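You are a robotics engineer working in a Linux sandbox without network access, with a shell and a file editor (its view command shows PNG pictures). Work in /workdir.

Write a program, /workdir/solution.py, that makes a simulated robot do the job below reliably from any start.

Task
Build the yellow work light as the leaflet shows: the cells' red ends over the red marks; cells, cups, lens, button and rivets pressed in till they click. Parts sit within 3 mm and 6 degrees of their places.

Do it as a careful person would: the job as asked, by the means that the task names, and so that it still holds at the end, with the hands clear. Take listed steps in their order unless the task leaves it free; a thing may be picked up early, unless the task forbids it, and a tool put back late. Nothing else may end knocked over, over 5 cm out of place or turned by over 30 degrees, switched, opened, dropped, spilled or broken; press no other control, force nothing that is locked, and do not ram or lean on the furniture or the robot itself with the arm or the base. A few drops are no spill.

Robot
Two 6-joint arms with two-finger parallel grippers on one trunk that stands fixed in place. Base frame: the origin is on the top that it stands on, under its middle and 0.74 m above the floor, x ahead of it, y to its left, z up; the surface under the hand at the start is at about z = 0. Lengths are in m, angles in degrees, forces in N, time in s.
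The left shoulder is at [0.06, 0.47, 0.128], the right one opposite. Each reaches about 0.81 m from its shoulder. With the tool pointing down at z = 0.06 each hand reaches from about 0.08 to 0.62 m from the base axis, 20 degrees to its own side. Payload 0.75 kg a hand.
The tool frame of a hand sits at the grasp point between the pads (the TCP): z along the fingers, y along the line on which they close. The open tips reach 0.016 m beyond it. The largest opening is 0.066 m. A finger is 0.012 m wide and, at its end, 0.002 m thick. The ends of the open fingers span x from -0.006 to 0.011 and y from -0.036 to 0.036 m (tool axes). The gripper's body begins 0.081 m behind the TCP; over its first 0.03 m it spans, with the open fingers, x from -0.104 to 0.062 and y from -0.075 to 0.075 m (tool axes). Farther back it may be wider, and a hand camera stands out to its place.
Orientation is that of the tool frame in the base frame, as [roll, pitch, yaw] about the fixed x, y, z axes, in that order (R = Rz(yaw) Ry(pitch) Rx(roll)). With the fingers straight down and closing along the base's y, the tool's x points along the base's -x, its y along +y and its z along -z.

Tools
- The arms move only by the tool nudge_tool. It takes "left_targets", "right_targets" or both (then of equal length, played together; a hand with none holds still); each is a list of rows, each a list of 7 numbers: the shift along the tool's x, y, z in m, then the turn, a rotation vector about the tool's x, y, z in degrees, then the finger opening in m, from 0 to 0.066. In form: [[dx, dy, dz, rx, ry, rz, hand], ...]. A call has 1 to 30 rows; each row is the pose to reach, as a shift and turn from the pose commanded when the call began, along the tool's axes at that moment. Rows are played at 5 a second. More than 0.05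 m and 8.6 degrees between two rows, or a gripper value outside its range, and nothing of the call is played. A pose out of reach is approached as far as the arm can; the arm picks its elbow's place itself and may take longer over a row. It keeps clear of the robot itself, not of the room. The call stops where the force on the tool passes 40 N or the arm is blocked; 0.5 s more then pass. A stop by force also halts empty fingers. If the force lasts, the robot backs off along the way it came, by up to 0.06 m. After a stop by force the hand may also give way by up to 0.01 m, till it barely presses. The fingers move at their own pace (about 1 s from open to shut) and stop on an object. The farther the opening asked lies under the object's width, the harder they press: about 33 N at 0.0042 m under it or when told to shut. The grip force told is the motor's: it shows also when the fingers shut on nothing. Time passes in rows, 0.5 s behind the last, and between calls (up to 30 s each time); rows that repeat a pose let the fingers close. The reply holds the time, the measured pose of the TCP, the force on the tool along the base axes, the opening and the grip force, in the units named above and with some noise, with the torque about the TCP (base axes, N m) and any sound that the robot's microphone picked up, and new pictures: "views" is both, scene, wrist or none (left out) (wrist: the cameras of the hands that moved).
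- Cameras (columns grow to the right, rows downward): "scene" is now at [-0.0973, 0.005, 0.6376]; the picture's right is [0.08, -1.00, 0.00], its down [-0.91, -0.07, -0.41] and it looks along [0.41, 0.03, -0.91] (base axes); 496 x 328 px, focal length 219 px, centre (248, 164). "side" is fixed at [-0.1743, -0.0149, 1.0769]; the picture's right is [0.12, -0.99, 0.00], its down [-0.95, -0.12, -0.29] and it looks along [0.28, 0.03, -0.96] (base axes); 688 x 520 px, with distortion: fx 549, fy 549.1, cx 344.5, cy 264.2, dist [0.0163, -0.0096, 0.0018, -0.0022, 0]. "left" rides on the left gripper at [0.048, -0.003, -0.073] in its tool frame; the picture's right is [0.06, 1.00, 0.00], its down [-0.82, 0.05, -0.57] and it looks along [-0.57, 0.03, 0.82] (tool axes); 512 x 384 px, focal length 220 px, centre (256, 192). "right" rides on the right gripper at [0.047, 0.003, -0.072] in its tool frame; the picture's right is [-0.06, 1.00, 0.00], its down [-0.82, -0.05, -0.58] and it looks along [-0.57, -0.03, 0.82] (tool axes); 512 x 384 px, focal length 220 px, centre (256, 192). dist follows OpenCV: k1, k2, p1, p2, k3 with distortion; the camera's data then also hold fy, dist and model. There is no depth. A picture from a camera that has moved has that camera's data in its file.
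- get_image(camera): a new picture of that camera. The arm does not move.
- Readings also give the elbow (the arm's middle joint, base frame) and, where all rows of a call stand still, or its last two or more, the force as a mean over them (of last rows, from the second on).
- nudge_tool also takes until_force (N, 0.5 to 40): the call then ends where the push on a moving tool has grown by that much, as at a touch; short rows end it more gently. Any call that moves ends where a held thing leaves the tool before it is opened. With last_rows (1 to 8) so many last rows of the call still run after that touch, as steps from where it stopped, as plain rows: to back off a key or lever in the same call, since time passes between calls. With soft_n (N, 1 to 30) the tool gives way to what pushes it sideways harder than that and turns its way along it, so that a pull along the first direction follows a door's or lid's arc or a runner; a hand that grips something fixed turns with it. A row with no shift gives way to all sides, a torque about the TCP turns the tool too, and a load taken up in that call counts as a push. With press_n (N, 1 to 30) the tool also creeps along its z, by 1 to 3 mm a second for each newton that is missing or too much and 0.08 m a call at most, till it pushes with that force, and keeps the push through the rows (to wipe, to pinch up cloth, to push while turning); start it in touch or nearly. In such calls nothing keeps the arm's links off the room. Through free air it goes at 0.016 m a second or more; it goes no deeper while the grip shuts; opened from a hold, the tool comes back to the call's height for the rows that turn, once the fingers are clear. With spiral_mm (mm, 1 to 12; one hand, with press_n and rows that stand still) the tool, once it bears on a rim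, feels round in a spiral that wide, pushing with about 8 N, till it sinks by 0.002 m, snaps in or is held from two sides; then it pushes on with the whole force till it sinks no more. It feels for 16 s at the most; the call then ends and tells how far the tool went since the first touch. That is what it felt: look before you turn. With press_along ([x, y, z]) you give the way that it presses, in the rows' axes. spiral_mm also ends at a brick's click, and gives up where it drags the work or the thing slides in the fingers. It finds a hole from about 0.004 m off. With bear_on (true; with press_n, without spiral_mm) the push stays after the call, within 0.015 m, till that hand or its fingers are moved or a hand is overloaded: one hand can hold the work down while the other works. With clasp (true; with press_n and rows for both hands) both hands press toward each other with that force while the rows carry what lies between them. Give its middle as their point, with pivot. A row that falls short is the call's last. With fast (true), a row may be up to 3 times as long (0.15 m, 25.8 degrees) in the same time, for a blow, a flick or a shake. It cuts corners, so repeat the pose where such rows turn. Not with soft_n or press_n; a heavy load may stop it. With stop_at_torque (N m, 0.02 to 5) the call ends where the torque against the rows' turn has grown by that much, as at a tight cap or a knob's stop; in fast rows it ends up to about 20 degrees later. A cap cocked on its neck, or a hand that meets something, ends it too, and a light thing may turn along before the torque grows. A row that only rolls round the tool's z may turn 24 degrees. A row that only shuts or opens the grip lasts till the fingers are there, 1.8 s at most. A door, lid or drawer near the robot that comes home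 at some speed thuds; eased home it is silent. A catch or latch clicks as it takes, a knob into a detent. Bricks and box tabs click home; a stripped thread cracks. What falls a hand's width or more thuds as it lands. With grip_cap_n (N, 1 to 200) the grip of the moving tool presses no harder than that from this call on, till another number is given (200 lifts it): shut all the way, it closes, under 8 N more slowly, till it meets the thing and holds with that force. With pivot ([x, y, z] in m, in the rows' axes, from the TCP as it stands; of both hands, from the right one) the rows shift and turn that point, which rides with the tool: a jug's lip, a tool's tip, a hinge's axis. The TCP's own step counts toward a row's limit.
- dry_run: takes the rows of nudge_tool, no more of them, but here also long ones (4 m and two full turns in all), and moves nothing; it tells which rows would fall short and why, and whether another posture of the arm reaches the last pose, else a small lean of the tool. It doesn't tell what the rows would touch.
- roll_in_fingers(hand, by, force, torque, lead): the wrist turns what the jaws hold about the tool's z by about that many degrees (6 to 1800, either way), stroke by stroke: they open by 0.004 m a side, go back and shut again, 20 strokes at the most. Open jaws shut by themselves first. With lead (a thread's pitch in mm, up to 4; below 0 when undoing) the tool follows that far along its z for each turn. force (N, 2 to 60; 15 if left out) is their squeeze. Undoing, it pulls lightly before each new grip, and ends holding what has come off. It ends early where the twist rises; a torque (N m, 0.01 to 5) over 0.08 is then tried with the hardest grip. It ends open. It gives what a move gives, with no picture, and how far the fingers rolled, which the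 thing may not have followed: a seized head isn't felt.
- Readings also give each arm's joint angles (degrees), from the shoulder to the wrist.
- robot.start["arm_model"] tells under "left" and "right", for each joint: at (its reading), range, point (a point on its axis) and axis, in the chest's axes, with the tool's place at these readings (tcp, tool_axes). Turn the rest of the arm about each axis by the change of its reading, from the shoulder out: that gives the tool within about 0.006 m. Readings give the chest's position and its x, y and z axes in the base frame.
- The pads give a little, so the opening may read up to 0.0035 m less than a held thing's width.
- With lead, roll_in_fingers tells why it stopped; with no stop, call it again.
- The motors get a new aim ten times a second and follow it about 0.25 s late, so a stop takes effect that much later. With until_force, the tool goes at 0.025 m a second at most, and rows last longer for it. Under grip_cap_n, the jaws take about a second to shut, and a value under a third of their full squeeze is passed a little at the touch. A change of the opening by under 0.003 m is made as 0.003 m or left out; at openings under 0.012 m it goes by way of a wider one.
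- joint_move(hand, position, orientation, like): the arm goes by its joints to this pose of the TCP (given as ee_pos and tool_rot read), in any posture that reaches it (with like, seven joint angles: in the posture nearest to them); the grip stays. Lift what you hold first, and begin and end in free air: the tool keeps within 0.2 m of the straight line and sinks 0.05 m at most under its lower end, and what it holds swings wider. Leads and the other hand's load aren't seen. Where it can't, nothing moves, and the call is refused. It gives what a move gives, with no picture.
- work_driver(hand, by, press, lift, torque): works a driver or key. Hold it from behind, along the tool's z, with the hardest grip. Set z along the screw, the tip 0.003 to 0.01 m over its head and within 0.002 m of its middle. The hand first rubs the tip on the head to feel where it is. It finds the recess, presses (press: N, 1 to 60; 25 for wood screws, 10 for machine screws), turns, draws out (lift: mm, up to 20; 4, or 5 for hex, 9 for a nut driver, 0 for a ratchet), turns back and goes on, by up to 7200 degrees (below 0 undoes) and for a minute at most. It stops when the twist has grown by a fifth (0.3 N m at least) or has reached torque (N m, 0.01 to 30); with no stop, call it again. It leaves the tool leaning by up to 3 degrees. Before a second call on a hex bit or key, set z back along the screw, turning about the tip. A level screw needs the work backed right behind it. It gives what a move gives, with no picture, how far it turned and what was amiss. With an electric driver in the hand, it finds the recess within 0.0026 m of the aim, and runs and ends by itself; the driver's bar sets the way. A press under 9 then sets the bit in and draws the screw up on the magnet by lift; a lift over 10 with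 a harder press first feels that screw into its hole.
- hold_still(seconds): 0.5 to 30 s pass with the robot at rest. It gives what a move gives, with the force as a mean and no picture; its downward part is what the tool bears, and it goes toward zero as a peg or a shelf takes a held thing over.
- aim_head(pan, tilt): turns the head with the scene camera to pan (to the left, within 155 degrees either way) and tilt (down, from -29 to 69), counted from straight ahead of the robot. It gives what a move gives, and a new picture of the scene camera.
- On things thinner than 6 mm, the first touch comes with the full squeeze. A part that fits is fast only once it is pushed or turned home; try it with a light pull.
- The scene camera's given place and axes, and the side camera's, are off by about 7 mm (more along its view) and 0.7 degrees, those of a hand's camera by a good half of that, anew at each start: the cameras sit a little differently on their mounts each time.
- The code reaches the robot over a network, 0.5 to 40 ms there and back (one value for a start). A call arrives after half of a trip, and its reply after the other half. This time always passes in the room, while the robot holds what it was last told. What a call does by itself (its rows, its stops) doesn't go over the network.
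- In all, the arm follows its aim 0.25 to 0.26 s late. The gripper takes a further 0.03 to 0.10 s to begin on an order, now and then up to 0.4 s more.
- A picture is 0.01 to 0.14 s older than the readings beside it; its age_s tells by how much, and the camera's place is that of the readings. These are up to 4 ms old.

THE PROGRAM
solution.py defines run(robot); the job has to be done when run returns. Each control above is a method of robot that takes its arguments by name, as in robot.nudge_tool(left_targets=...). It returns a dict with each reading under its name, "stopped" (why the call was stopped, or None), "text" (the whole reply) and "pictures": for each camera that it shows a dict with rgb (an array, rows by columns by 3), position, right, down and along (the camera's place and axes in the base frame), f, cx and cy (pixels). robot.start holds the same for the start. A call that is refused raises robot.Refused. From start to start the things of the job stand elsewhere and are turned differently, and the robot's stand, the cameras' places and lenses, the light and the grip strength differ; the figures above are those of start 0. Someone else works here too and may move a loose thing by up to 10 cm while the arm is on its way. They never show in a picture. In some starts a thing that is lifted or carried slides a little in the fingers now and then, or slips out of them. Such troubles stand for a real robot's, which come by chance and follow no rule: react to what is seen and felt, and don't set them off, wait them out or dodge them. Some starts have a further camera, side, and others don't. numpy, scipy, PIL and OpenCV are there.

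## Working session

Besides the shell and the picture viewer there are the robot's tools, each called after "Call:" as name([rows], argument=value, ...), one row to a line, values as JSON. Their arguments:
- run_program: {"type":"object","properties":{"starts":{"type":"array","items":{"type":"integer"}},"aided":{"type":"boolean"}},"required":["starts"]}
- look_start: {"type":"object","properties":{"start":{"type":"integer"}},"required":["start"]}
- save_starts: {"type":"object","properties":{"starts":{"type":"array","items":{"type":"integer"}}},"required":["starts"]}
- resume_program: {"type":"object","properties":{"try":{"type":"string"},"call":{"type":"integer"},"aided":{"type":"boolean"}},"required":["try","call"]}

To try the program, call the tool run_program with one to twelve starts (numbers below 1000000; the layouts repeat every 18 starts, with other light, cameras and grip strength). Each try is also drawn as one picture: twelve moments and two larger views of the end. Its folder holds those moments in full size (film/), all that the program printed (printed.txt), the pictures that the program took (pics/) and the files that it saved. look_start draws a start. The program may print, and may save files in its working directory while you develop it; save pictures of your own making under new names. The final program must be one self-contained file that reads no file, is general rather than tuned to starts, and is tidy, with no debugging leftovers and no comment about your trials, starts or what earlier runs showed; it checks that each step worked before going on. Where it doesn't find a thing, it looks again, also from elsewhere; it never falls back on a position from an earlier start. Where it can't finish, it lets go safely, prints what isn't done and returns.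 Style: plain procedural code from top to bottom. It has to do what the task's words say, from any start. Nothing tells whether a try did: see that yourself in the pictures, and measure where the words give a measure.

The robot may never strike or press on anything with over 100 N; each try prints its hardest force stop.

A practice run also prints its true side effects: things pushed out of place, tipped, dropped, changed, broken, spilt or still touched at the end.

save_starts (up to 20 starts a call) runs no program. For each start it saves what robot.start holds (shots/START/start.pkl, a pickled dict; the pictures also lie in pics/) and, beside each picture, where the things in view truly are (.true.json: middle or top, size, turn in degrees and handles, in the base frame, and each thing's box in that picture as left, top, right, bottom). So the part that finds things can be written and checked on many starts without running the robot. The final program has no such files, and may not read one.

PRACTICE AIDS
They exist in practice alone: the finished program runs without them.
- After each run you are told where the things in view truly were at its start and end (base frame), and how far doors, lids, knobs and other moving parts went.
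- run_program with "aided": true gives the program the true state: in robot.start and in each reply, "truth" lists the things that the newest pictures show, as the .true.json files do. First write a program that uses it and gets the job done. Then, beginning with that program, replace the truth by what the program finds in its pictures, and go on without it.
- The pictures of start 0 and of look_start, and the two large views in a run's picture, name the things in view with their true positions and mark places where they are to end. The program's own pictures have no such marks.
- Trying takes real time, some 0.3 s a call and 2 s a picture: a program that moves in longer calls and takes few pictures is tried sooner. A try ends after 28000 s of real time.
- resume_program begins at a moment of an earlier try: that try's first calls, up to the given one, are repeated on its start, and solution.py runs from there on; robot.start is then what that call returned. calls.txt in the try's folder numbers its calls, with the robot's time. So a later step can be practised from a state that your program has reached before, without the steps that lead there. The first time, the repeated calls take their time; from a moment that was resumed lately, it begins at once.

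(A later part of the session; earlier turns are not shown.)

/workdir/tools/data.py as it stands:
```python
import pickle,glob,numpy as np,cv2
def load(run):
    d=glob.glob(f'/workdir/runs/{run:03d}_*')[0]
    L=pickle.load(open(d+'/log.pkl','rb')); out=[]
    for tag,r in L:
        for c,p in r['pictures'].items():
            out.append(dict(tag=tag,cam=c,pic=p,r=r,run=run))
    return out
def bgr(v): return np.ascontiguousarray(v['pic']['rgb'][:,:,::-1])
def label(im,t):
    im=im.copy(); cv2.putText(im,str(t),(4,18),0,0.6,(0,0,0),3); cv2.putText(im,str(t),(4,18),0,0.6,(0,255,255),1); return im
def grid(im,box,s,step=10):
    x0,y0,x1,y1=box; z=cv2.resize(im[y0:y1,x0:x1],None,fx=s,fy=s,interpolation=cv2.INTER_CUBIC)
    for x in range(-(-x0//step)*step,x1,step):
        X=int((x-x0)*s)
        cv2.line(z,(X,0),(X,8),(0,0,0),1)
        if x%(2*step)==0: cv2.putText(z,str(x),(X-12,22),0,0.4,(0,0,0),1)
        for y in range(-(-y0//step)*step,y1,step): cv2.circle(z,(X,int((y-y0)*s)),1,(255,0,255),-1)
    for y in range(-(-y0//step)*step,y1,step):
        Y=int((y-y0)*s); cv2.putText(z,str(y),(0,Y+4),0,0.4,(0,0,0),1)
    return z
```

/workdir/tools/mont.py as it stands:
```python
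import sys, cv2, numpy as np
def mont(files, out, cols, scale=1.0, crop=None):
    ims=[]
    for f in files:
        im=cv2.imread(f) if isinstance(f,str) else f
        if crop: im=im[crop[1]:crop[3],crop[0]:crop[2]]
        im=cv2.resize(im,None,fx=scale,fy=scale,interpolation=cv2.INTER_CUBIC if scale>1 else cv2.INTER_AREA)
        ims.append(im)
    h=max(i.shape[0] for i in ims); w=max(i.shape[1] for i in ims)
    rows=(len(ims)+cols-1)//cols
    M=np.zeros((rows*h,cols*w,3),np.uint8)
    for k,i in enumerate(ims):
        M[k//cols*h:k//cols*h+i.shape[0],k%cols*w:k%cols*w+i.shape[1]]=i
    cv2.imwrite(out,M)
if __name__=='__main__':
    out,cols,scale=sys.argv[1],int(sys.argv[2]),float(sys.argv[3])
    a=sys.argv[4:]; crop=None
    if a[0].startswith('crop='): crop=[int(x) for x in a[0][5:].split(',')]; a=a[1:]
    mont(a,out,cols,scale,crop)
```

View /workdir/v/a.png

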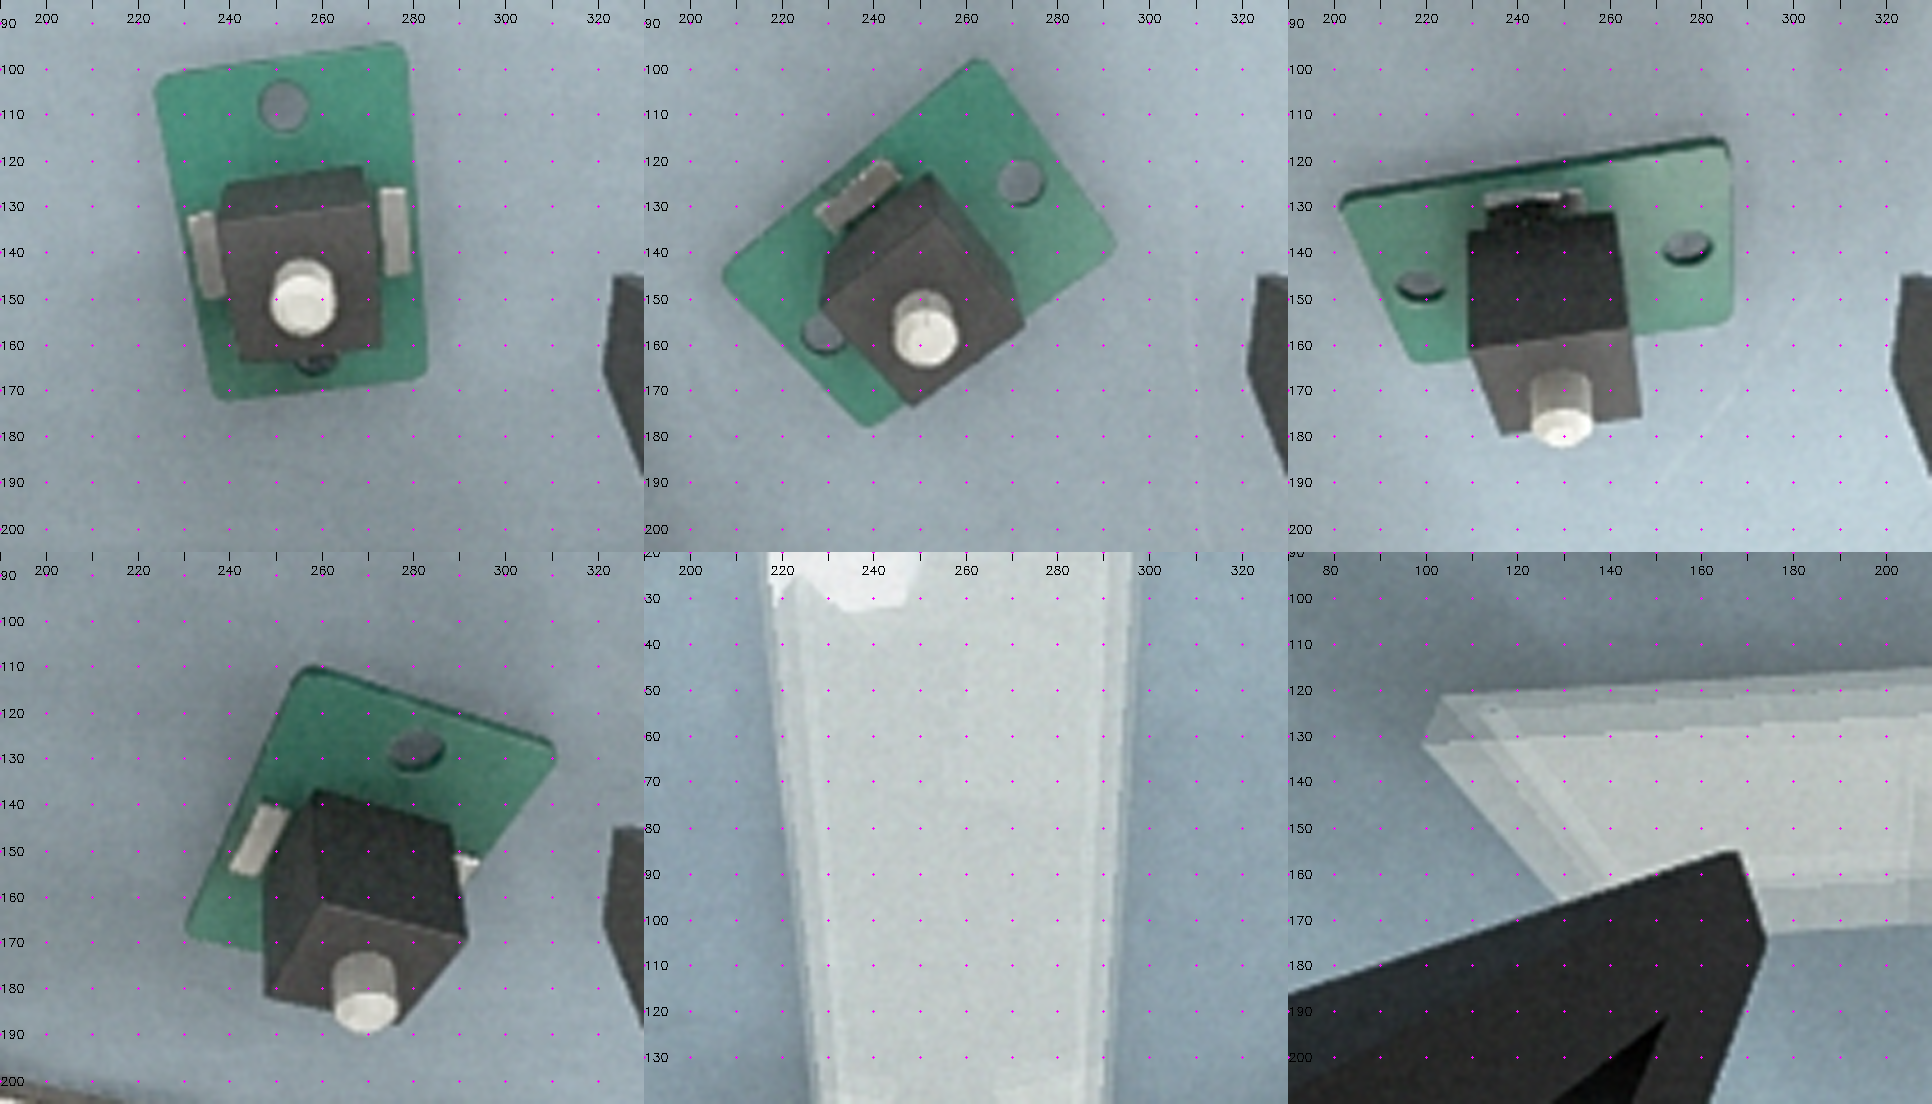

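View /workdir/v/b.png

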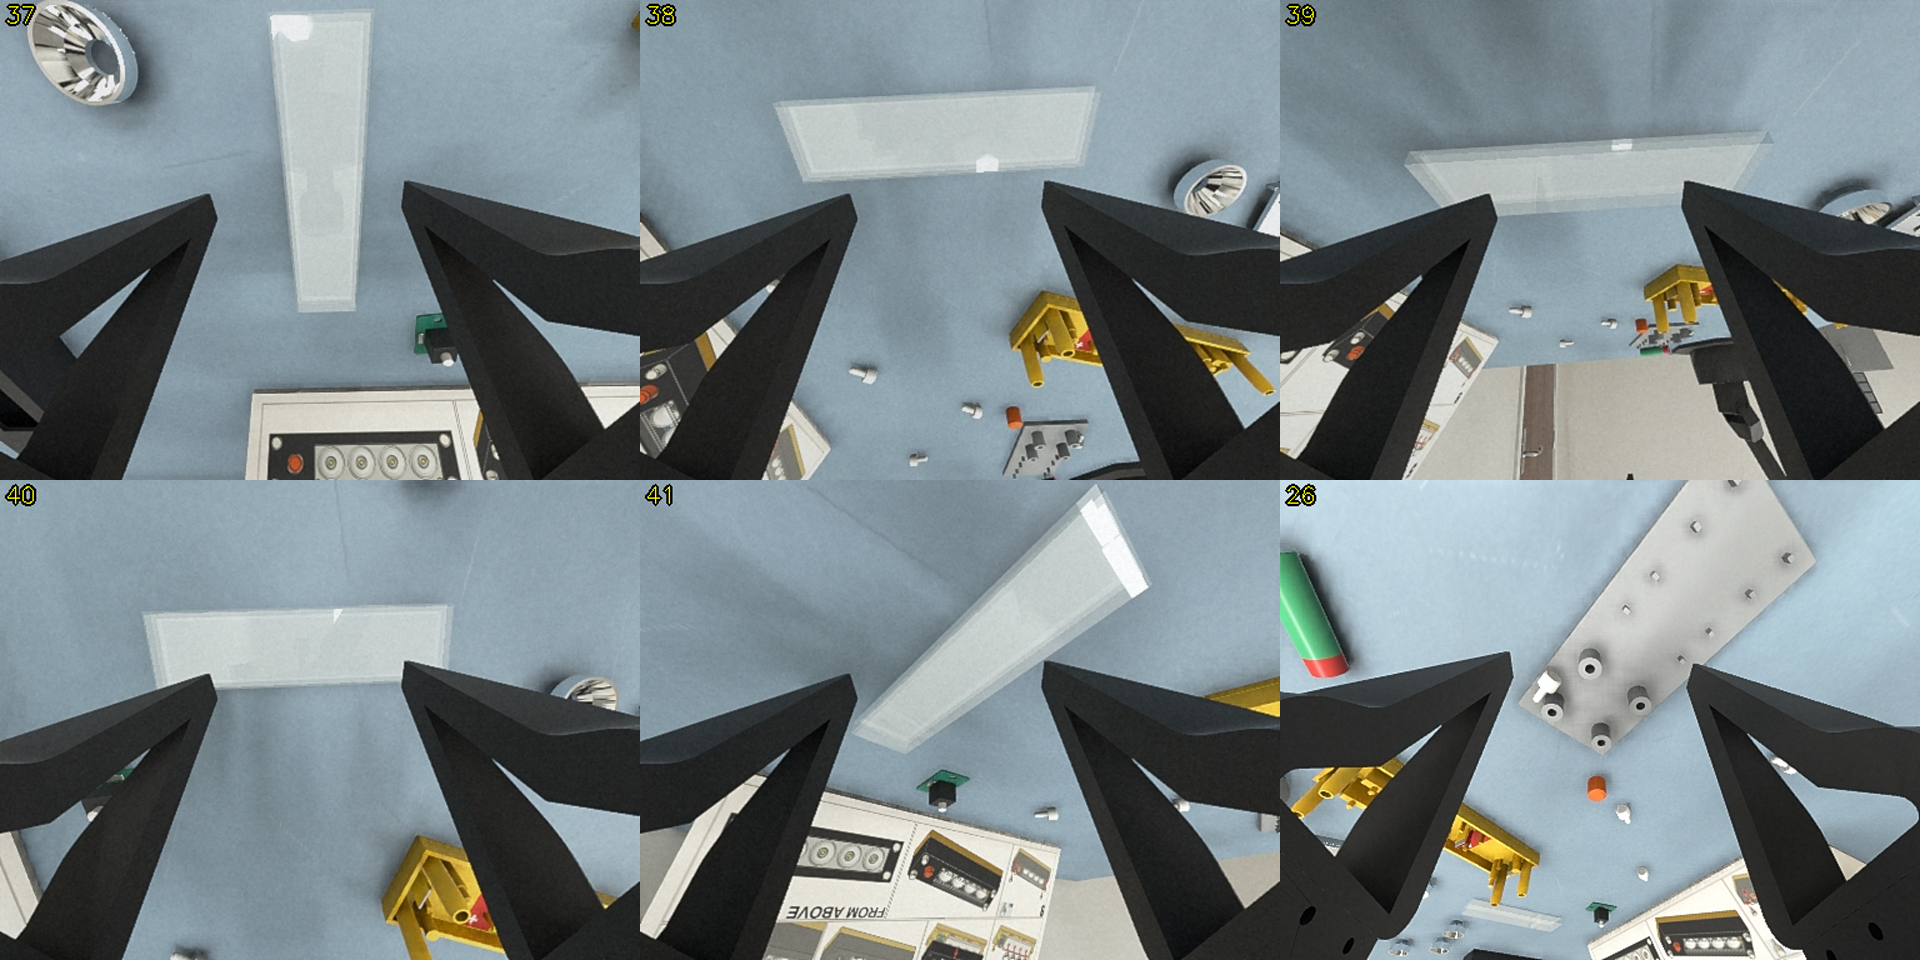

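```bash
cd /workdir; mkdir -p src; cat > src/10_geom.py <<'E'
import cv2
import numpy as np
from scipy.spatial.transform import Rotation

# Lengths are in mm and angles in degrees, except where they meet the robot's own calls.
# A pose is a 4 x 4 matrix; a step is a shift and a rotation vector in a pose's own axes.

RAD = np.pi / 180


def shift(x=0.0, y=0.0, z=0.0):
    pose = np.eye(4)
    pose[:3, 3] = x, y, z
    return pose


def turn(x=0.0, y=0.0, z=0.0):
    pose = np.eye(4)
    pose[:3, :3] = cv2.Rodrigues(np.array([x, y, z], float) * RAD)[0]
    return pose


def inv(pose):
    back = np.eye(4)
    back[:3, :3] = pose[:3, :3].T
    back[:3, 3] = -pose[:3, :3].T @ pose[:3, 3]
    return back


def apply(pose, points):
    return np.asarray(points, float) @ pose[:3, :3].T + pose[:3, 3]


def stepped(pose, step):
    return pose @ shift(*step[:3]) @ turn(*step[3:])


def step_between(a, b):
    between = inv(a) @ b
    return np.r_[between[:3, 3], Rotation.from_matrix(between[:3, :3]).as_rotvec(degrees=True)]


def flat(x, y, yaw, z=0.0):
    return shift(x, y, z) @ turn(z=yaw)


def heading(vector):
    return np.arctan2(vector[1], vector[0]) / RAD


def wrap(angle):
    return (angle + 180) % 360 - 180


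def unit(vectors):
    return vectors / np.maximum(np.linalg.norm(vectors, axis=-1, keepdims=True), 1e-9)


def angle_between(a, b):
    return np.arccos(np.clip(unit(a) @ unit(b), -1, 1)) / RAD


E
cat > src/20_shapes.py <<'E'
# ---------------------------------------------------------------------------------------------
# The parts' shapes, as boxes and upright cones
# ---------------------------------------------------------------------------------------------

# Each surface's colour beside the mat's: the middle and spread of the logarithms of its
# brightness, of red over blue, and of green over both.
COLOURS = {
    "mat": ((-0.15, 0.0, 0.0), (0.3, 0.07, 0.04)),
    "yellow": ((-0.1, 1.5, 0.45), (0.45, 0.55, 0.2)),
    "bore": ((-1.2, 1.5, 0.4), (0.4, 0.6, 0.25)),
    "red": ((-0.4, 1.05, -0.45), (0.4, 0.4, 0.2)),
    "orange": ((-0.5, 1.6, -0.1), (0.4, 0.5, 0.2)),
    "green": ((-0.3, 0.0, 0.4), (0.45, 0.25, 0.2)),
    "white": ((0.3, 0.3, 0.0), (0.25, 0.1, 0.05)),
    "grey": ((0.0, 0.3, 0.0), (0.25, 0.08, 0.04)),
    "black": ((-1.0, 0.28, 0.0), (0.4, 0.15, 0.06)),
    "hole": ((-1.8, 0.25, 0.0), (0.4, 0.25, 0.1)),
    "blue": ((-0.3, -0.4, -0.05), (0.35, 0.25, 0.1)),
    "lens": ((0.2, 0.18, 0.0), (0.15, 0.08, 0.04)),
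    "chrome": ((0.0, 0.3, 0.0), (0.7, 0.1, 0.05)),
    "amber": ((0.1, 1.0, 0.25), (0.3, 0.4, 0.15)),
}
SURFACES = list(COLOURS)


def box(x0, x1, y0, y1, z0, z1, surface, edges=True):
    return "box", (min(x0, x1), min(y0, y1), z0, max(x0, x1), max(y0, y1), z1), surface, edges


def cone(x, y, z0, z1, r0, r1, surface, edges=True):
    return "cone", (x, y, z0, z1, r0, r1), surface, edges


def spot(x, y, z, radius, surface):
    return cone(x, y, z, z + 0.02, radius, radius, surface)


def along_line(a, b, spacing):
    a, b = np.array(a, float), np.array(b, float)
    count = max(1, int(np.linalg.norm(b - a) / spacing))
    points = a + np.outer((np.arange(count) + 0.5) / count, b - a)
    return np.c_[points, np.tile(unit(b - a), (count, 1))]


def shape(solids, spacing):
    """Gathers solids into arrays, with points and directions along their sharp edges."""
    edges = []
    for kind, size, _, _ in (solid for solid in solids if solid[3]):
        if kind == "box":
            x0, y0, z0, x1, y1, z1 = size
            ring = [(x0, y0), (x1, y0), (x1, y1), (x0, y1)]
            for a, b in zip(ring, ring[1:] + ring[:1]):
                edges.append(along_line((*a, z1), (*b, z1), spacing))
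                if z1 - z0 > 0.3:
                    edges += [along_line((*a, z0), (*b, z0), spacing), along_line((*a, z0), (*a, z1), spacing)]
        else:
            x, y, z0, z1, r0, r1 = size
            for z, r in [(z1, r1), (z0, r0)][:1 + (z1 - z0 > 0.3)]:
                a = np.linspace(0, 2 * np.pi, max(14, int(2 * np.pi * r / spacing)), endpoint=False)
                edges.append(np.c_[x + r * np.cos(a), y + r * np.sin(a), z + 0 * a, -np.sin(a), np.cos(a), 0 * a])
    boxes, cones = ([solid for solid in solids if solid[0] == kind] for kind in ("box", "cone"))
    return {
        "boxes": np.array([solid[1] for solid in boxes], np.float32).reshape(-1, 6),
        "cones": np.array([solid[1] for solid in cones], float).reshape(-1, 6),
        "flanks": [solid[1] for solid in cones if solid[3] and solid[1][3] - solid[1][2] > 2],
        "surfaces": np.array([SURFACES.index(solid[2]) for solid in boxes + cones]),
        "edges": np.vstack(edges),
        "spacing": spacing,
    }


E
cat > src/30_vision.py <<'E'
# ---------------------------------------------------------------------------------------------
# Fitting shapes to pictures
# ---------------------------------------------------------------------------------------------

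def colour_features(rgb):
    """Brightness and two colour ratios of every pixel, counted from the blue mat's."""
    r, g, b = np.log(rgb + 8).transpose(2, 0, 1)
    features = np.dstack([(r + g + b) / 3, r - b, g - (r + b) / 2])
    some = features[::4, ::4].reshape(-1, 3)
    mat = some[(some[:, 0] > 4.2) & (some[:, 1] < -0.1) & (abs(some[:, 2]) < 0.12)]
    if len(mat) < 50:
        return features - np.float32([5.0, -0.27, 0.02])
    return features - np.median(mat, axis=0)


def make_view(picture, pose):
    rgb = cv2.GaussianBlur(np.asarray(picture["rgb"], np.float32), (0, 0), 0.7)
    return {
        "rgb": rgb,
        "features": colour_features(rgb),
        "pose": pose,
        "f": picture["f"],
        "centre": np.array([picture["cx"], picture["cy"]]) - 0.5,
        "open": np.ones(rgb.shape[:2], np.float32),
        "maps": {},
    }


def project(view, points):
    """Pixels of points given in the camera's axes."""
    return view["centre"] + view["f"] * points[..., :2] / np.maximum(points[..., 2:], 1.0)


def rays(view, pixels):
    pixels = np.asarray(pixels, float)
    return np.concatenate([(pixels - view["centre"]) / view["f"], np.ones(pixels.shape[:-1] + (1,))], axis=-1)


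def sample(image, pixels):
    spots = np.ascontiguousarray(pixels, np.float32).reshape(len(pixels), -1, 2)
    return cv2.remap(image, spots, None, cv2.INTER_LINEAR).reshape(pixels.shape[:-1] + image.shape[2:])


def likeness(view, surface):
    if surface not in view["maps"]:
        middle, spread = np.float32(COLOURS[SURFACES[surface]])
        off = (view["features"] - middle) / spread
        view["maps"][surface] = (1 + np.einsum("ijk,ijk->ij", off, off) / 6) ** -4.5
    return view["maps"][surface]


def share(view, inner, outer):
    """For each pixel, how surely it shows the surface `inner` rather than `outer` or a stranger."""
    if (inner, outer) not in view["maps"]:
        own = likeness(view, inner)
        view["maps"][inner, outer] = own / (own + likeness(view, outer) + 0.004)
    return view["maps"][inner, outer]


def cast(solid, origin, directions):
    """Where rays first meet a shape: their lengths and the surfaces that they meet."""
    d = np.where(abs(directions) < 1e-9, 1e-9, directions)
    boxes, slow = solid["boxes"], np.float32(1 / d)
    enter, leave = np.float32(0), np.float32(np.inf)
    for axis in range(3):
        a = np.float32(boxes[:, axis] - origin[axis]) * slow[:, axis, None]
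        b = np.float32(boxes[:, axis + 3] - origin[axis]) * slow[:, axis, None]
        enter, leave = np.maximum(enter, np.minimum(a, b)), np.minimum(leave, np.maximum(a, b))
    x, y, z0, z1, r0, r1 = solid["cones"].T
    dx, dy, dz = d[:, :1], d[:, 1:2], d[:, 2:]
    x, y, slope = origin[0] - x, origin[1] - y, (r1 - r0) / (z1 - z0)
    r = r0 + slope * (origin[2] - z0)
    a, b, c = dx * dx + dy * dy - (slope * dz) ** 2, x * dx + y * dy - r * slope * dz, x * x + y * y - r * r
    low, high = (z0 - origin[2]) / dz, (z1 - origin[2]) / dz
    first, last = np.minimum(low, high), np.maximum(low, high)
    with np.errstate(invalid="ignore", divide="ignore"):
        flank = (-b - np.sqrt(b * b - a * c)) / a
        flank = np.where((flank >= first) & (flank <= last), flank, np.inf)
    cones = np.where((a * first + 2 * b) * first + c <= 0, first, flank)
    lengths = np.c_[np.where(enter <= leave, enter, np.inf), np.where(cones > 0, cones, np.inf)]
    nearest = lengths.argmin(axis=1)
    return lengths[np.arange(len(d)), nearest], solid["surfaces"][nearest]


def render(view, bodies, pixels):
    """The depth, the surface and the body's number that the camera would see at these pixels."""
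    directions = rays(view, pixels)
    depth, surface, owner = np.full(len(pixels), np.inf), np.zeros(len(pixels), int), np.full(len(pixels), -1)
    for number, (solid, pose) in enumerate(bodies):
        eye = inv(pose) @ view["pose"]
        lengths, surfaces = cast(solid, eye[:3, 3], directions @ eye[:3, :3].T)
        nearer = lengths < depth
        depth[nearer], surface[nearer], owner[nearer] = lengths[nearer], surfaces[nearer], number
    return depth, surface, owner


def image_normals(view, seen, edges):
    pixels = project(view, apply(seen, edges[:, :3]))
    ahead = project(view, apply(seen, edges[:, :3] + 0.1 * edges[:, 3:])) - pixels
    return pixels, unit(ahead)[:, ::-1] * (1, -1), np.linalg.norm(ahead, axis=1) * 10


def outline(view, solid, pose, others=()):
    """The shape's visible edges between two surfaces; each one's normal leads from `inner` to `outer`."""
    seen = inv(view["pose"]) @ pose
    eye = inv(seen)[:3, 3]
    edges = [solid["edges"]]
    for x, y, z0, z1, r0, r1 in solid["flanks"]:
        radius, distance = r0 + (r1 - r0) * (eye[2] - z0) / (z1 - z0), np.hypot(eye[0] - x, eye[1] - y)
        for side in (-1, 1) if distance > abs(radius) + 0.5 else ():
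            a = np.arctan2(eye[1] - y, eye[0] - x) + side * np.arccos(radius / distance)
            ends = [(x + r * np.cos(a), y + r * np.sin(a), z) for r, z in ((r0, z0), (r1, z1))]
            edges.append(along_line(*ends, solid["spacing"]))
    edges = np.vstack(edges)
    pixels, normals, stretch = image_normals(view, seen, edges)
    depth = apply(seen, edges[:, :3])[:, 2]
    keep = (depth > 20) & (sample(view["open"], pixels) > 0.99)
    edges, pixels, normals, stretch, depth = (a[keep] for a in (edges, pixels, normals, stretch, depth)) if keep.any() else (
        a[:1] for a in (edges, pixels, normals, stretch, depth))
    bodies = [(solid, pose), *others]
    (near_a, face_a, own_a), (near_b, face_b, own_b) = (render(view, bodies, pixels + s * normals) for s in (-0.25, 0.25))
    flip = (own_a != 0) | ((own_b == 0) & (face_a == 0))
    edges[flip, 3:] *= -1
    normals[flip] *= -1
    inner, outer = np.where(flip, face_b, face_a), np.where(flip, face_a, face_b)
    keep = keep.any() & (inner != outer) & (np.maximum(near_a, near_b) > depth - 1.5) & ((own_a == 0) | (own_b == 0))
    edges, pixels, normals, stretch, inner, outer = (a[keep] for a in (edges, pixels, normals, stretch, inner, outer))
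    wide = (render(view, bodies, pixels - 2 * normals)[1] == inner) & (render(view, bodies, pixels + 2 * normals)[1] == outer)
    weight = np.minimum(stretch * solid["spacing"] / 3, 1)
    return {"edges": edges[wide], "inner": inner[wide], "outer": outer[wide], "weight": weight[wide]}


def shares(view, lines, pixels):
    values = np.zeros(pixels.shape[:-1], np.float32)
    for inner, outer in set(zip(lines["inner"], lines["outer"])):
        chosen = (lines["inner"] == inner) & (lines["outer"] == outer)
        values[chosen] = sample(share(view, inner, outer), pixels[chosen])
    return values


def find_edges(view, lines, pixels, normals, reach):
    """Looks along each normal for an edge of the right colours: its offset and how sure it is."""
    offsets = np.arange(-2 * round(reach) - 5, 2 * round(reach) + 6) / 2
    spots = pixels[:, None] + offsets[None, :, None] * normals[:, None]
    sideways = normals[:, None, ::-1] * (1, -1)
    profile = sum(sample(view["rgb"], spots + s * sideways) for s in (-1, 0, 1)) / 3
    slope = np.linalg.norm(profile[:, 2:] - profile[:, :-2], axis=2)[:, 3:-3]
    inside, clear = shares(view, lines, spots), sample(view["open"], spots)
    contrast = np.maximum(inside[:, :-10] - inside[:, 10:], 0) * clear[:, :-10] * clear[:, 10:]
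    before, here, after = slope[:, :-2], slope[:, 1:-1], slope[:, 2:]
    sure = np.sqrt(contrast) * (here >= before) * (here > after) * here / (here + 6)
    best = (sure * (0.2 + here / (here.max(axis=1, keepdims=True) + 1e-6)) * np.exp(-(offsets[5:-5] / reach) ** 2)).argmax(axis=1)
    before, here, after, sure = (a[np.arange(len(best)), best] for a in (before, here, after, sure))
    fraction = np.clip((after - before) / (2 * (2 * here - before - after) + 1e-6), -0.5, 0.5)
    return offsets[5:-5][best] + fraction / 2, sure


def edge_slopes(view, seen, points, normals):
    """How far each edge moves along its normal for a small step of the body."""
    at = apply(seen, points)
    pull = np.c_[normals, -(normals * at[:, :2]).sum(axis=1) / at[:, 2]] * view["f"] / at[:, 2:] @ seen[:3, :3]
    return np.c_[pull, np.cross(points, pull) * RAD]


def belief(pose, spread, axes=None):
    """A pose with its certainty, from the spreads of its six freedoms along `axes` (the base's if none)."""
    into = np.kron(np.eye(2), (pose if axes is None else inv(axes) @ pose)[:3, :3]) / np.array(spread, float)[:, None]
    return pose, into.T @ into


def refine(view, solid, pose, prior, others=(), reaches=(6, 4, 2.5, 2)):
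    """Draws a shape's edges onto the picture's, held by a prior belief."""
    result = {"pose": pose, "score": 0.0, "count": 0.0, "certainty": np.zeros((6, 6))}
    for number, reach in enumerate(reaches):
        if number in (0, len(reaches) // 2):
            lines = outline(view, solid, pose, others)
        if len(lines["edges"]) < 6:
            return dict(result, score=0.0)
        points, seen = lines["edges"][:, :3], inv(view["pose"]) @ pose
        pixels, normals, _ = image_normals(view, seen, lines["edges"])
        offsets, sure = find_edges(view, lines, pixels, normals, reach)
        found = pixels + offsets[:, None] * normals
        for scale in (reach / 2, reach / 3, reach / 4):
            seen = inv(view["pose"]) @ pose
            miss = ((found - project(view, apply(seen, points))) * normals).sum(axis=1)
            weight = lines["weight"] * sure / (1 + (miss / scale) ** 2) ** 2
            slopes = edge_slopes(view, seen, points, normals)
            certainty = slopes.T @ (slopes * weight[:, None])
            pose = stepped(pose, np.linalg.solve(certainty + prior[1], slopes.T @ (weight * miss)
                                                 + prior[1] @ step_between(pose, prior[0])))
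        count = (lines["weight"] * np.minimum(2 * sure, 1) * np.exp(-(miss / 1.2) ** 2)).sum()
        result = {"pose": pose, "score": count / lines["weight"].sum(), "count": count, "certainty": certainty,
                  "lines": lines, "found": found, "normals": normals, "miss": miss, "weight": weight}
    return result


def slide(view, solid, pose, radius, others=()):
    """Slides a shape's outline over the picture by up to `radius` pixels: the best match and its pose."""
    lines = outline(view, solid, pose, others)
    if len(lines["edges"]) < 6:
        return 0.0, pose
    lines = {key: value[::len(value) // 200 + 1] for key, value in lines.items()}
    pixels, normals, _ = image_normals(view, inv(view["pose"]) @ pose, lines["edges"])
    steps = np.arange(-(radius // 2), radius // 2 + 1) * 2.0
    grid = np.stack(np.meshgrid(steps, steps), axis=-1).reshape(-1, 2)
    spots = [np.float32(pixels + s * normals)[:, None] + np.float32(grid) for s in (-2, 2)]
    match = (shares(view, lines, spots[0]) - shares(view, lines, spots[1])) * sample(view["open"], spots[1])
    score = lines["weight"] @ match / (lines["weight"].sum() + 5) * (1 - 0.1 * (grid ** 2).sum(axis=1) / (radius + 1) ** 2)
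    middle = pixels.mean(axis=0)
    old, new = (view["pose"][:3, :3] @ rays(view, p) for p in (middle, middle + grid[score.argmax()]))
    depth = apply(inv(view["pose"]) @ pose, lines["edges"][:, :3])[:, 2].mean()
    level = old[2] / new[2] if max(old[2], new[2]) < -0.4 else 1.0
    return score.max(), shift(*((new * level - old) * depth)) @ pose


E
cat > exp/shapes0.py <<'E'
SIDES=(-1,1)
BP=dict(L=105,W=28,H=13,fl=3.5,wall=3,px=96,py=19,ph=44.6,pr0=5.8,pr1=4.6,pb=3.2,a0=-46.7,a1=-25.8,b0=26.2,b1=47.1,rw=23.8,sl=-82.7,sr=49.3,sy=17,sh=24.3,r1=-23.6,r2=48.9,rh=18.4)
def back_shape(p):
    globals().update(p)
    s=[box(-L,L,-W,W,0,fl,'yellow')]
    for k in SIDES:
        s+=[box(-L,L,k*(W-wall),k*W,0,H,'yellow'),box(k*(L-wall),k*L,-W,W,0,H,'yellow')]
        for j in SIDES:
            s+=[cone(j*px,k*py,fl,ph,pr0,pr1,'yellow'),spot(j*px,k*py,ph,pb,'bore')]
        s+=[cone(x,k*sy,fl,sh,4,4,'yellow') for x in(sl,sr)]
        s+=[box(64.2,84.1,k*11.5,k*18.4,fl,20.5,'yellow',False)]
        s+=[box(x-2,x+2,k*9.3,k*12,fl,14,'yellow',False) for x in(-82.6,-34.6,-9.8,38.3)]
    s+=[cone(x,sy,sh,31.4,2.6,2.2,'yellow',False) for x in(sl,sr)]
    s+=[box(a0,a1,-rw,rw,fl,fl+.02,'red'),box(b0,b1,-rw,rw,fl,fl+.02,'red')]
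    s+=[box(x-1.6,x+.6,-7,7,fl,rh,'red') for x in(r1,r2)]
    s+=[box(x-.6,x+1.6,-7,7,fl,rh,'yellow',False) for x in(-93.9,-20.9)]
    for x in(-41.6,31.2):
        for k in SIDES: s+=[box(x-3.6,x+3.6,k*18-.9,k*18+.9,fl,fl+.04,'white',False),box(x-.9,x+.9,k*18-3.6,k*18+3.6,fl,fl+.04,'white',False)]
    return shape(s,3)
E
cat > tools/dev.py <<'E'
import sys,glob,time
sys.path.insert(0,'/workdir/tools')
for _f in('10_geom','20_shapes','30_vision'): exec(open(f'/workdir/src/{_f}.py').read())
from data import *
from mont import mont
np.set_printoptions(precision=2,suppress=True,linewidth=200)
def given(p):
    T=np.eye(4); T[:3,:3]=Rotation.from_matrix(np.array([p['right'],p['down'],p['along']]).T).as_matrix(); T[:3,3]=np.array(p['position'])*1000; return T
def toolpose(r,h):
    T=np.eye(4); T[:3,:3]=Rotation.from_euler('xyz',r[h+'_tool_rot'],degrees=True).as_matrix(); T[:3,3]=np.array(r[h+'_ee_pos'])*1000; return T
def draw(view,res,s=2,box=None,txt=''):
    im=np.clip(view['rgb'][:,:,::-1]*(0.6+0.4*view['open'][:,:,None]),0,255).astype(np.uint8); im=cv2.resize(im,None,fx=s,fy=s,interpolation=cv2.INTER_CUBIC)
    for r in res if isinstance(res,list) else [res]:
        if 'lines' not in r: continue
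        px=project(view,apply(inv(view['pose'])@r['pose'],r['lines']['edges'][:,:3]))
        for p,w,lw in zip(px,r['weight'],r['lines']['weight']):
            cv2.circle(im,tuple(int(v) for v in (p+.5)*s*16-8),14,(0,255,0) if w>0.2*lw else (255,0,255),-1,cv2.LINE_AA,4)
    if box is not None: im=im[int(box[1]*s):int(box[3]*s),int(box[0]*s):int(box[2]*s)]
    return label(im,txt)
def dark_mask(view):
    d=(view['features'][:,:,0]<-0.7)&(abs(view['features'][:,:,1]-0.25)<0.35); d[:120]=0
    n,lab=cv2.connectedComponents(d.astype(np.uint8)); m=np.isin(lab,[k for k in set(lab[-1])|set(lab[200:,0])|set(lab[200:,-1]) if k])
    view['open']=1-cv2.dilate(m.astype(np.uint8),np.ones((7,7))).astype(np.float32)
E
cat > /tmp/t.py <<'E'
exec(open('/workdir/tools/dev.py').read()); exec(open('/workdir/exp/shapes0.py').read())
V=[v for v in load(5) if v['tag']=='back']; S=back_shape(BP); T0=flat(180,36,156); ims=[]
for v in V:
    t=time.time()
    w=make_view(v['pic'],given(v['pic'])); dark_mask(w)
    sc,T=max((slide(w,S,T0@turn(z=a),24) for a in(-3,0,3)),key=lambda x:x[0]); t1=time.time()
    r=refine(w,S,T,belief(T0,(20,20,10,5,5,5)),reaches=(8,8,6,4,3,2,2))
    print(v['cam'],'%.2f %.2f %.0f'%(sc,r['score'],r['count']),step_between(T0,r['pose']),'rms %.2f'%np.sqrt((r['weight']*r['miss']**2).sum()/r['weight'].sum()),'%.2f %.2f'%(t1-t,time.time()-t1))
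    ims.append(draw(w,r,1.8,(0,0,512,260)))
mont([ims[i] for i in(1,4,7,13,15,20)],'v/a.png',2)
E
python3 /tmp/t.py
```

```text
left 0.56 0.92 481 [ 4.86  5.34 -1.32  1.24 -1.23  0.11] rms 0.20 0.05 0.03
left 0.43 0.88 328 [ 1.82  6.88  1.56  1.81 -0.83  0.42] rms 0.22 0.05 0.02
left 0.48 0.90 247 [ 3.89  4.12 -2.59  1.17 -1.53  0.47] rms 0.20 0.04 0.02
left 0.46 0.85 243 [ 2.85  4.09 -0.14  1.17 -1.03  0.22] rms 0.21 0.05 0.02
left 0.49 0.89 211 [ 0.42  4.73  0.57  1.68 -0.82  0.75] rms 0.20 0.04 0.02
left 0.41 0.86 222 [-0.26  5.16  1.41  1.98 -0.33  0.67] rms 0.21 0.04 0.02
left 0.59 0.90 393 [ 5.45  3.25 -2.97  1.21 -1.89  0.12] rms 0.20 0.05 0.02
left 0.70 0.91 263 [ 2.36  4.41 -0.58  2.01 -1.08  0.15] rms 0.18 0.04 0.02
left 0.72 0.92 184 [ 2.44  3.51 -2.42  1.71 -1.4   0.42] rms 0.17 0.04 0.02
left 0.75 0.81 293 [ 1.92  3.81 -0.41  2.08 -1.23  0.15] rms 0.25 0.04 0.02
left 0.78 0.91 470 [ 3.71  3.72 -1.88  1.82 -1.23  0.05] rms 0.19 0.05 0.03
left 0.67 0.92 409 [ 3.27  2.   -3.19  1.34 -1.45  0.4 ] rms 0.18 0.04 0.02
left 0.72 0.89 404 [ 1.87  2.01 -1.34  1.92 -0.98  0.14] rms 0.19 0.04 0.02
left 0.59 0.88 316 [-0.17  4.42  0.59  2.15 -0.51  0.53] rms 0.21 0.05 0.02
left 0.60 0.90 158 [ 3.57  2.74 -0.2   1.66 -1.16  0.2 ] rms 0.20 0.05 0.02
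left 0.67 0.90 258 [ 2.95  2.3  -1.09  1.74 -0.79  0.25] rms 0.15 0.04 0.02
left 0.57 0.86 210 [ 3.9   3.07 -1.87  0.78 -1.17  0.23] rms 0.21 0.04 0.02
right 0.43 0.89 447 [ -5.47 -11.44   0.98  -2.66   2.58  -1.78] rms 0.24 0.05 0.03
right 0.36 0.89 444 [-3.99 -9.97 -1.93 -2.31  2.83 -1.36] rms 0.19 0.05 0.02
right 0.35 0.89 375 [-2.24 -7.56  2.19 -2.78  2.29 -1.47] rms 0.18 0.05 0.03
right 0.51 0.92 168 [ 0.65 -5.49 -0.76 -1.56  2.79 -1.2 ] rms 0.19 0.05 0.02
right 0.24 0.89 479 [  2.96 -11.29   1.31  -1.37   2.23  -1.49] rms 0.21 0.05 0.03
```

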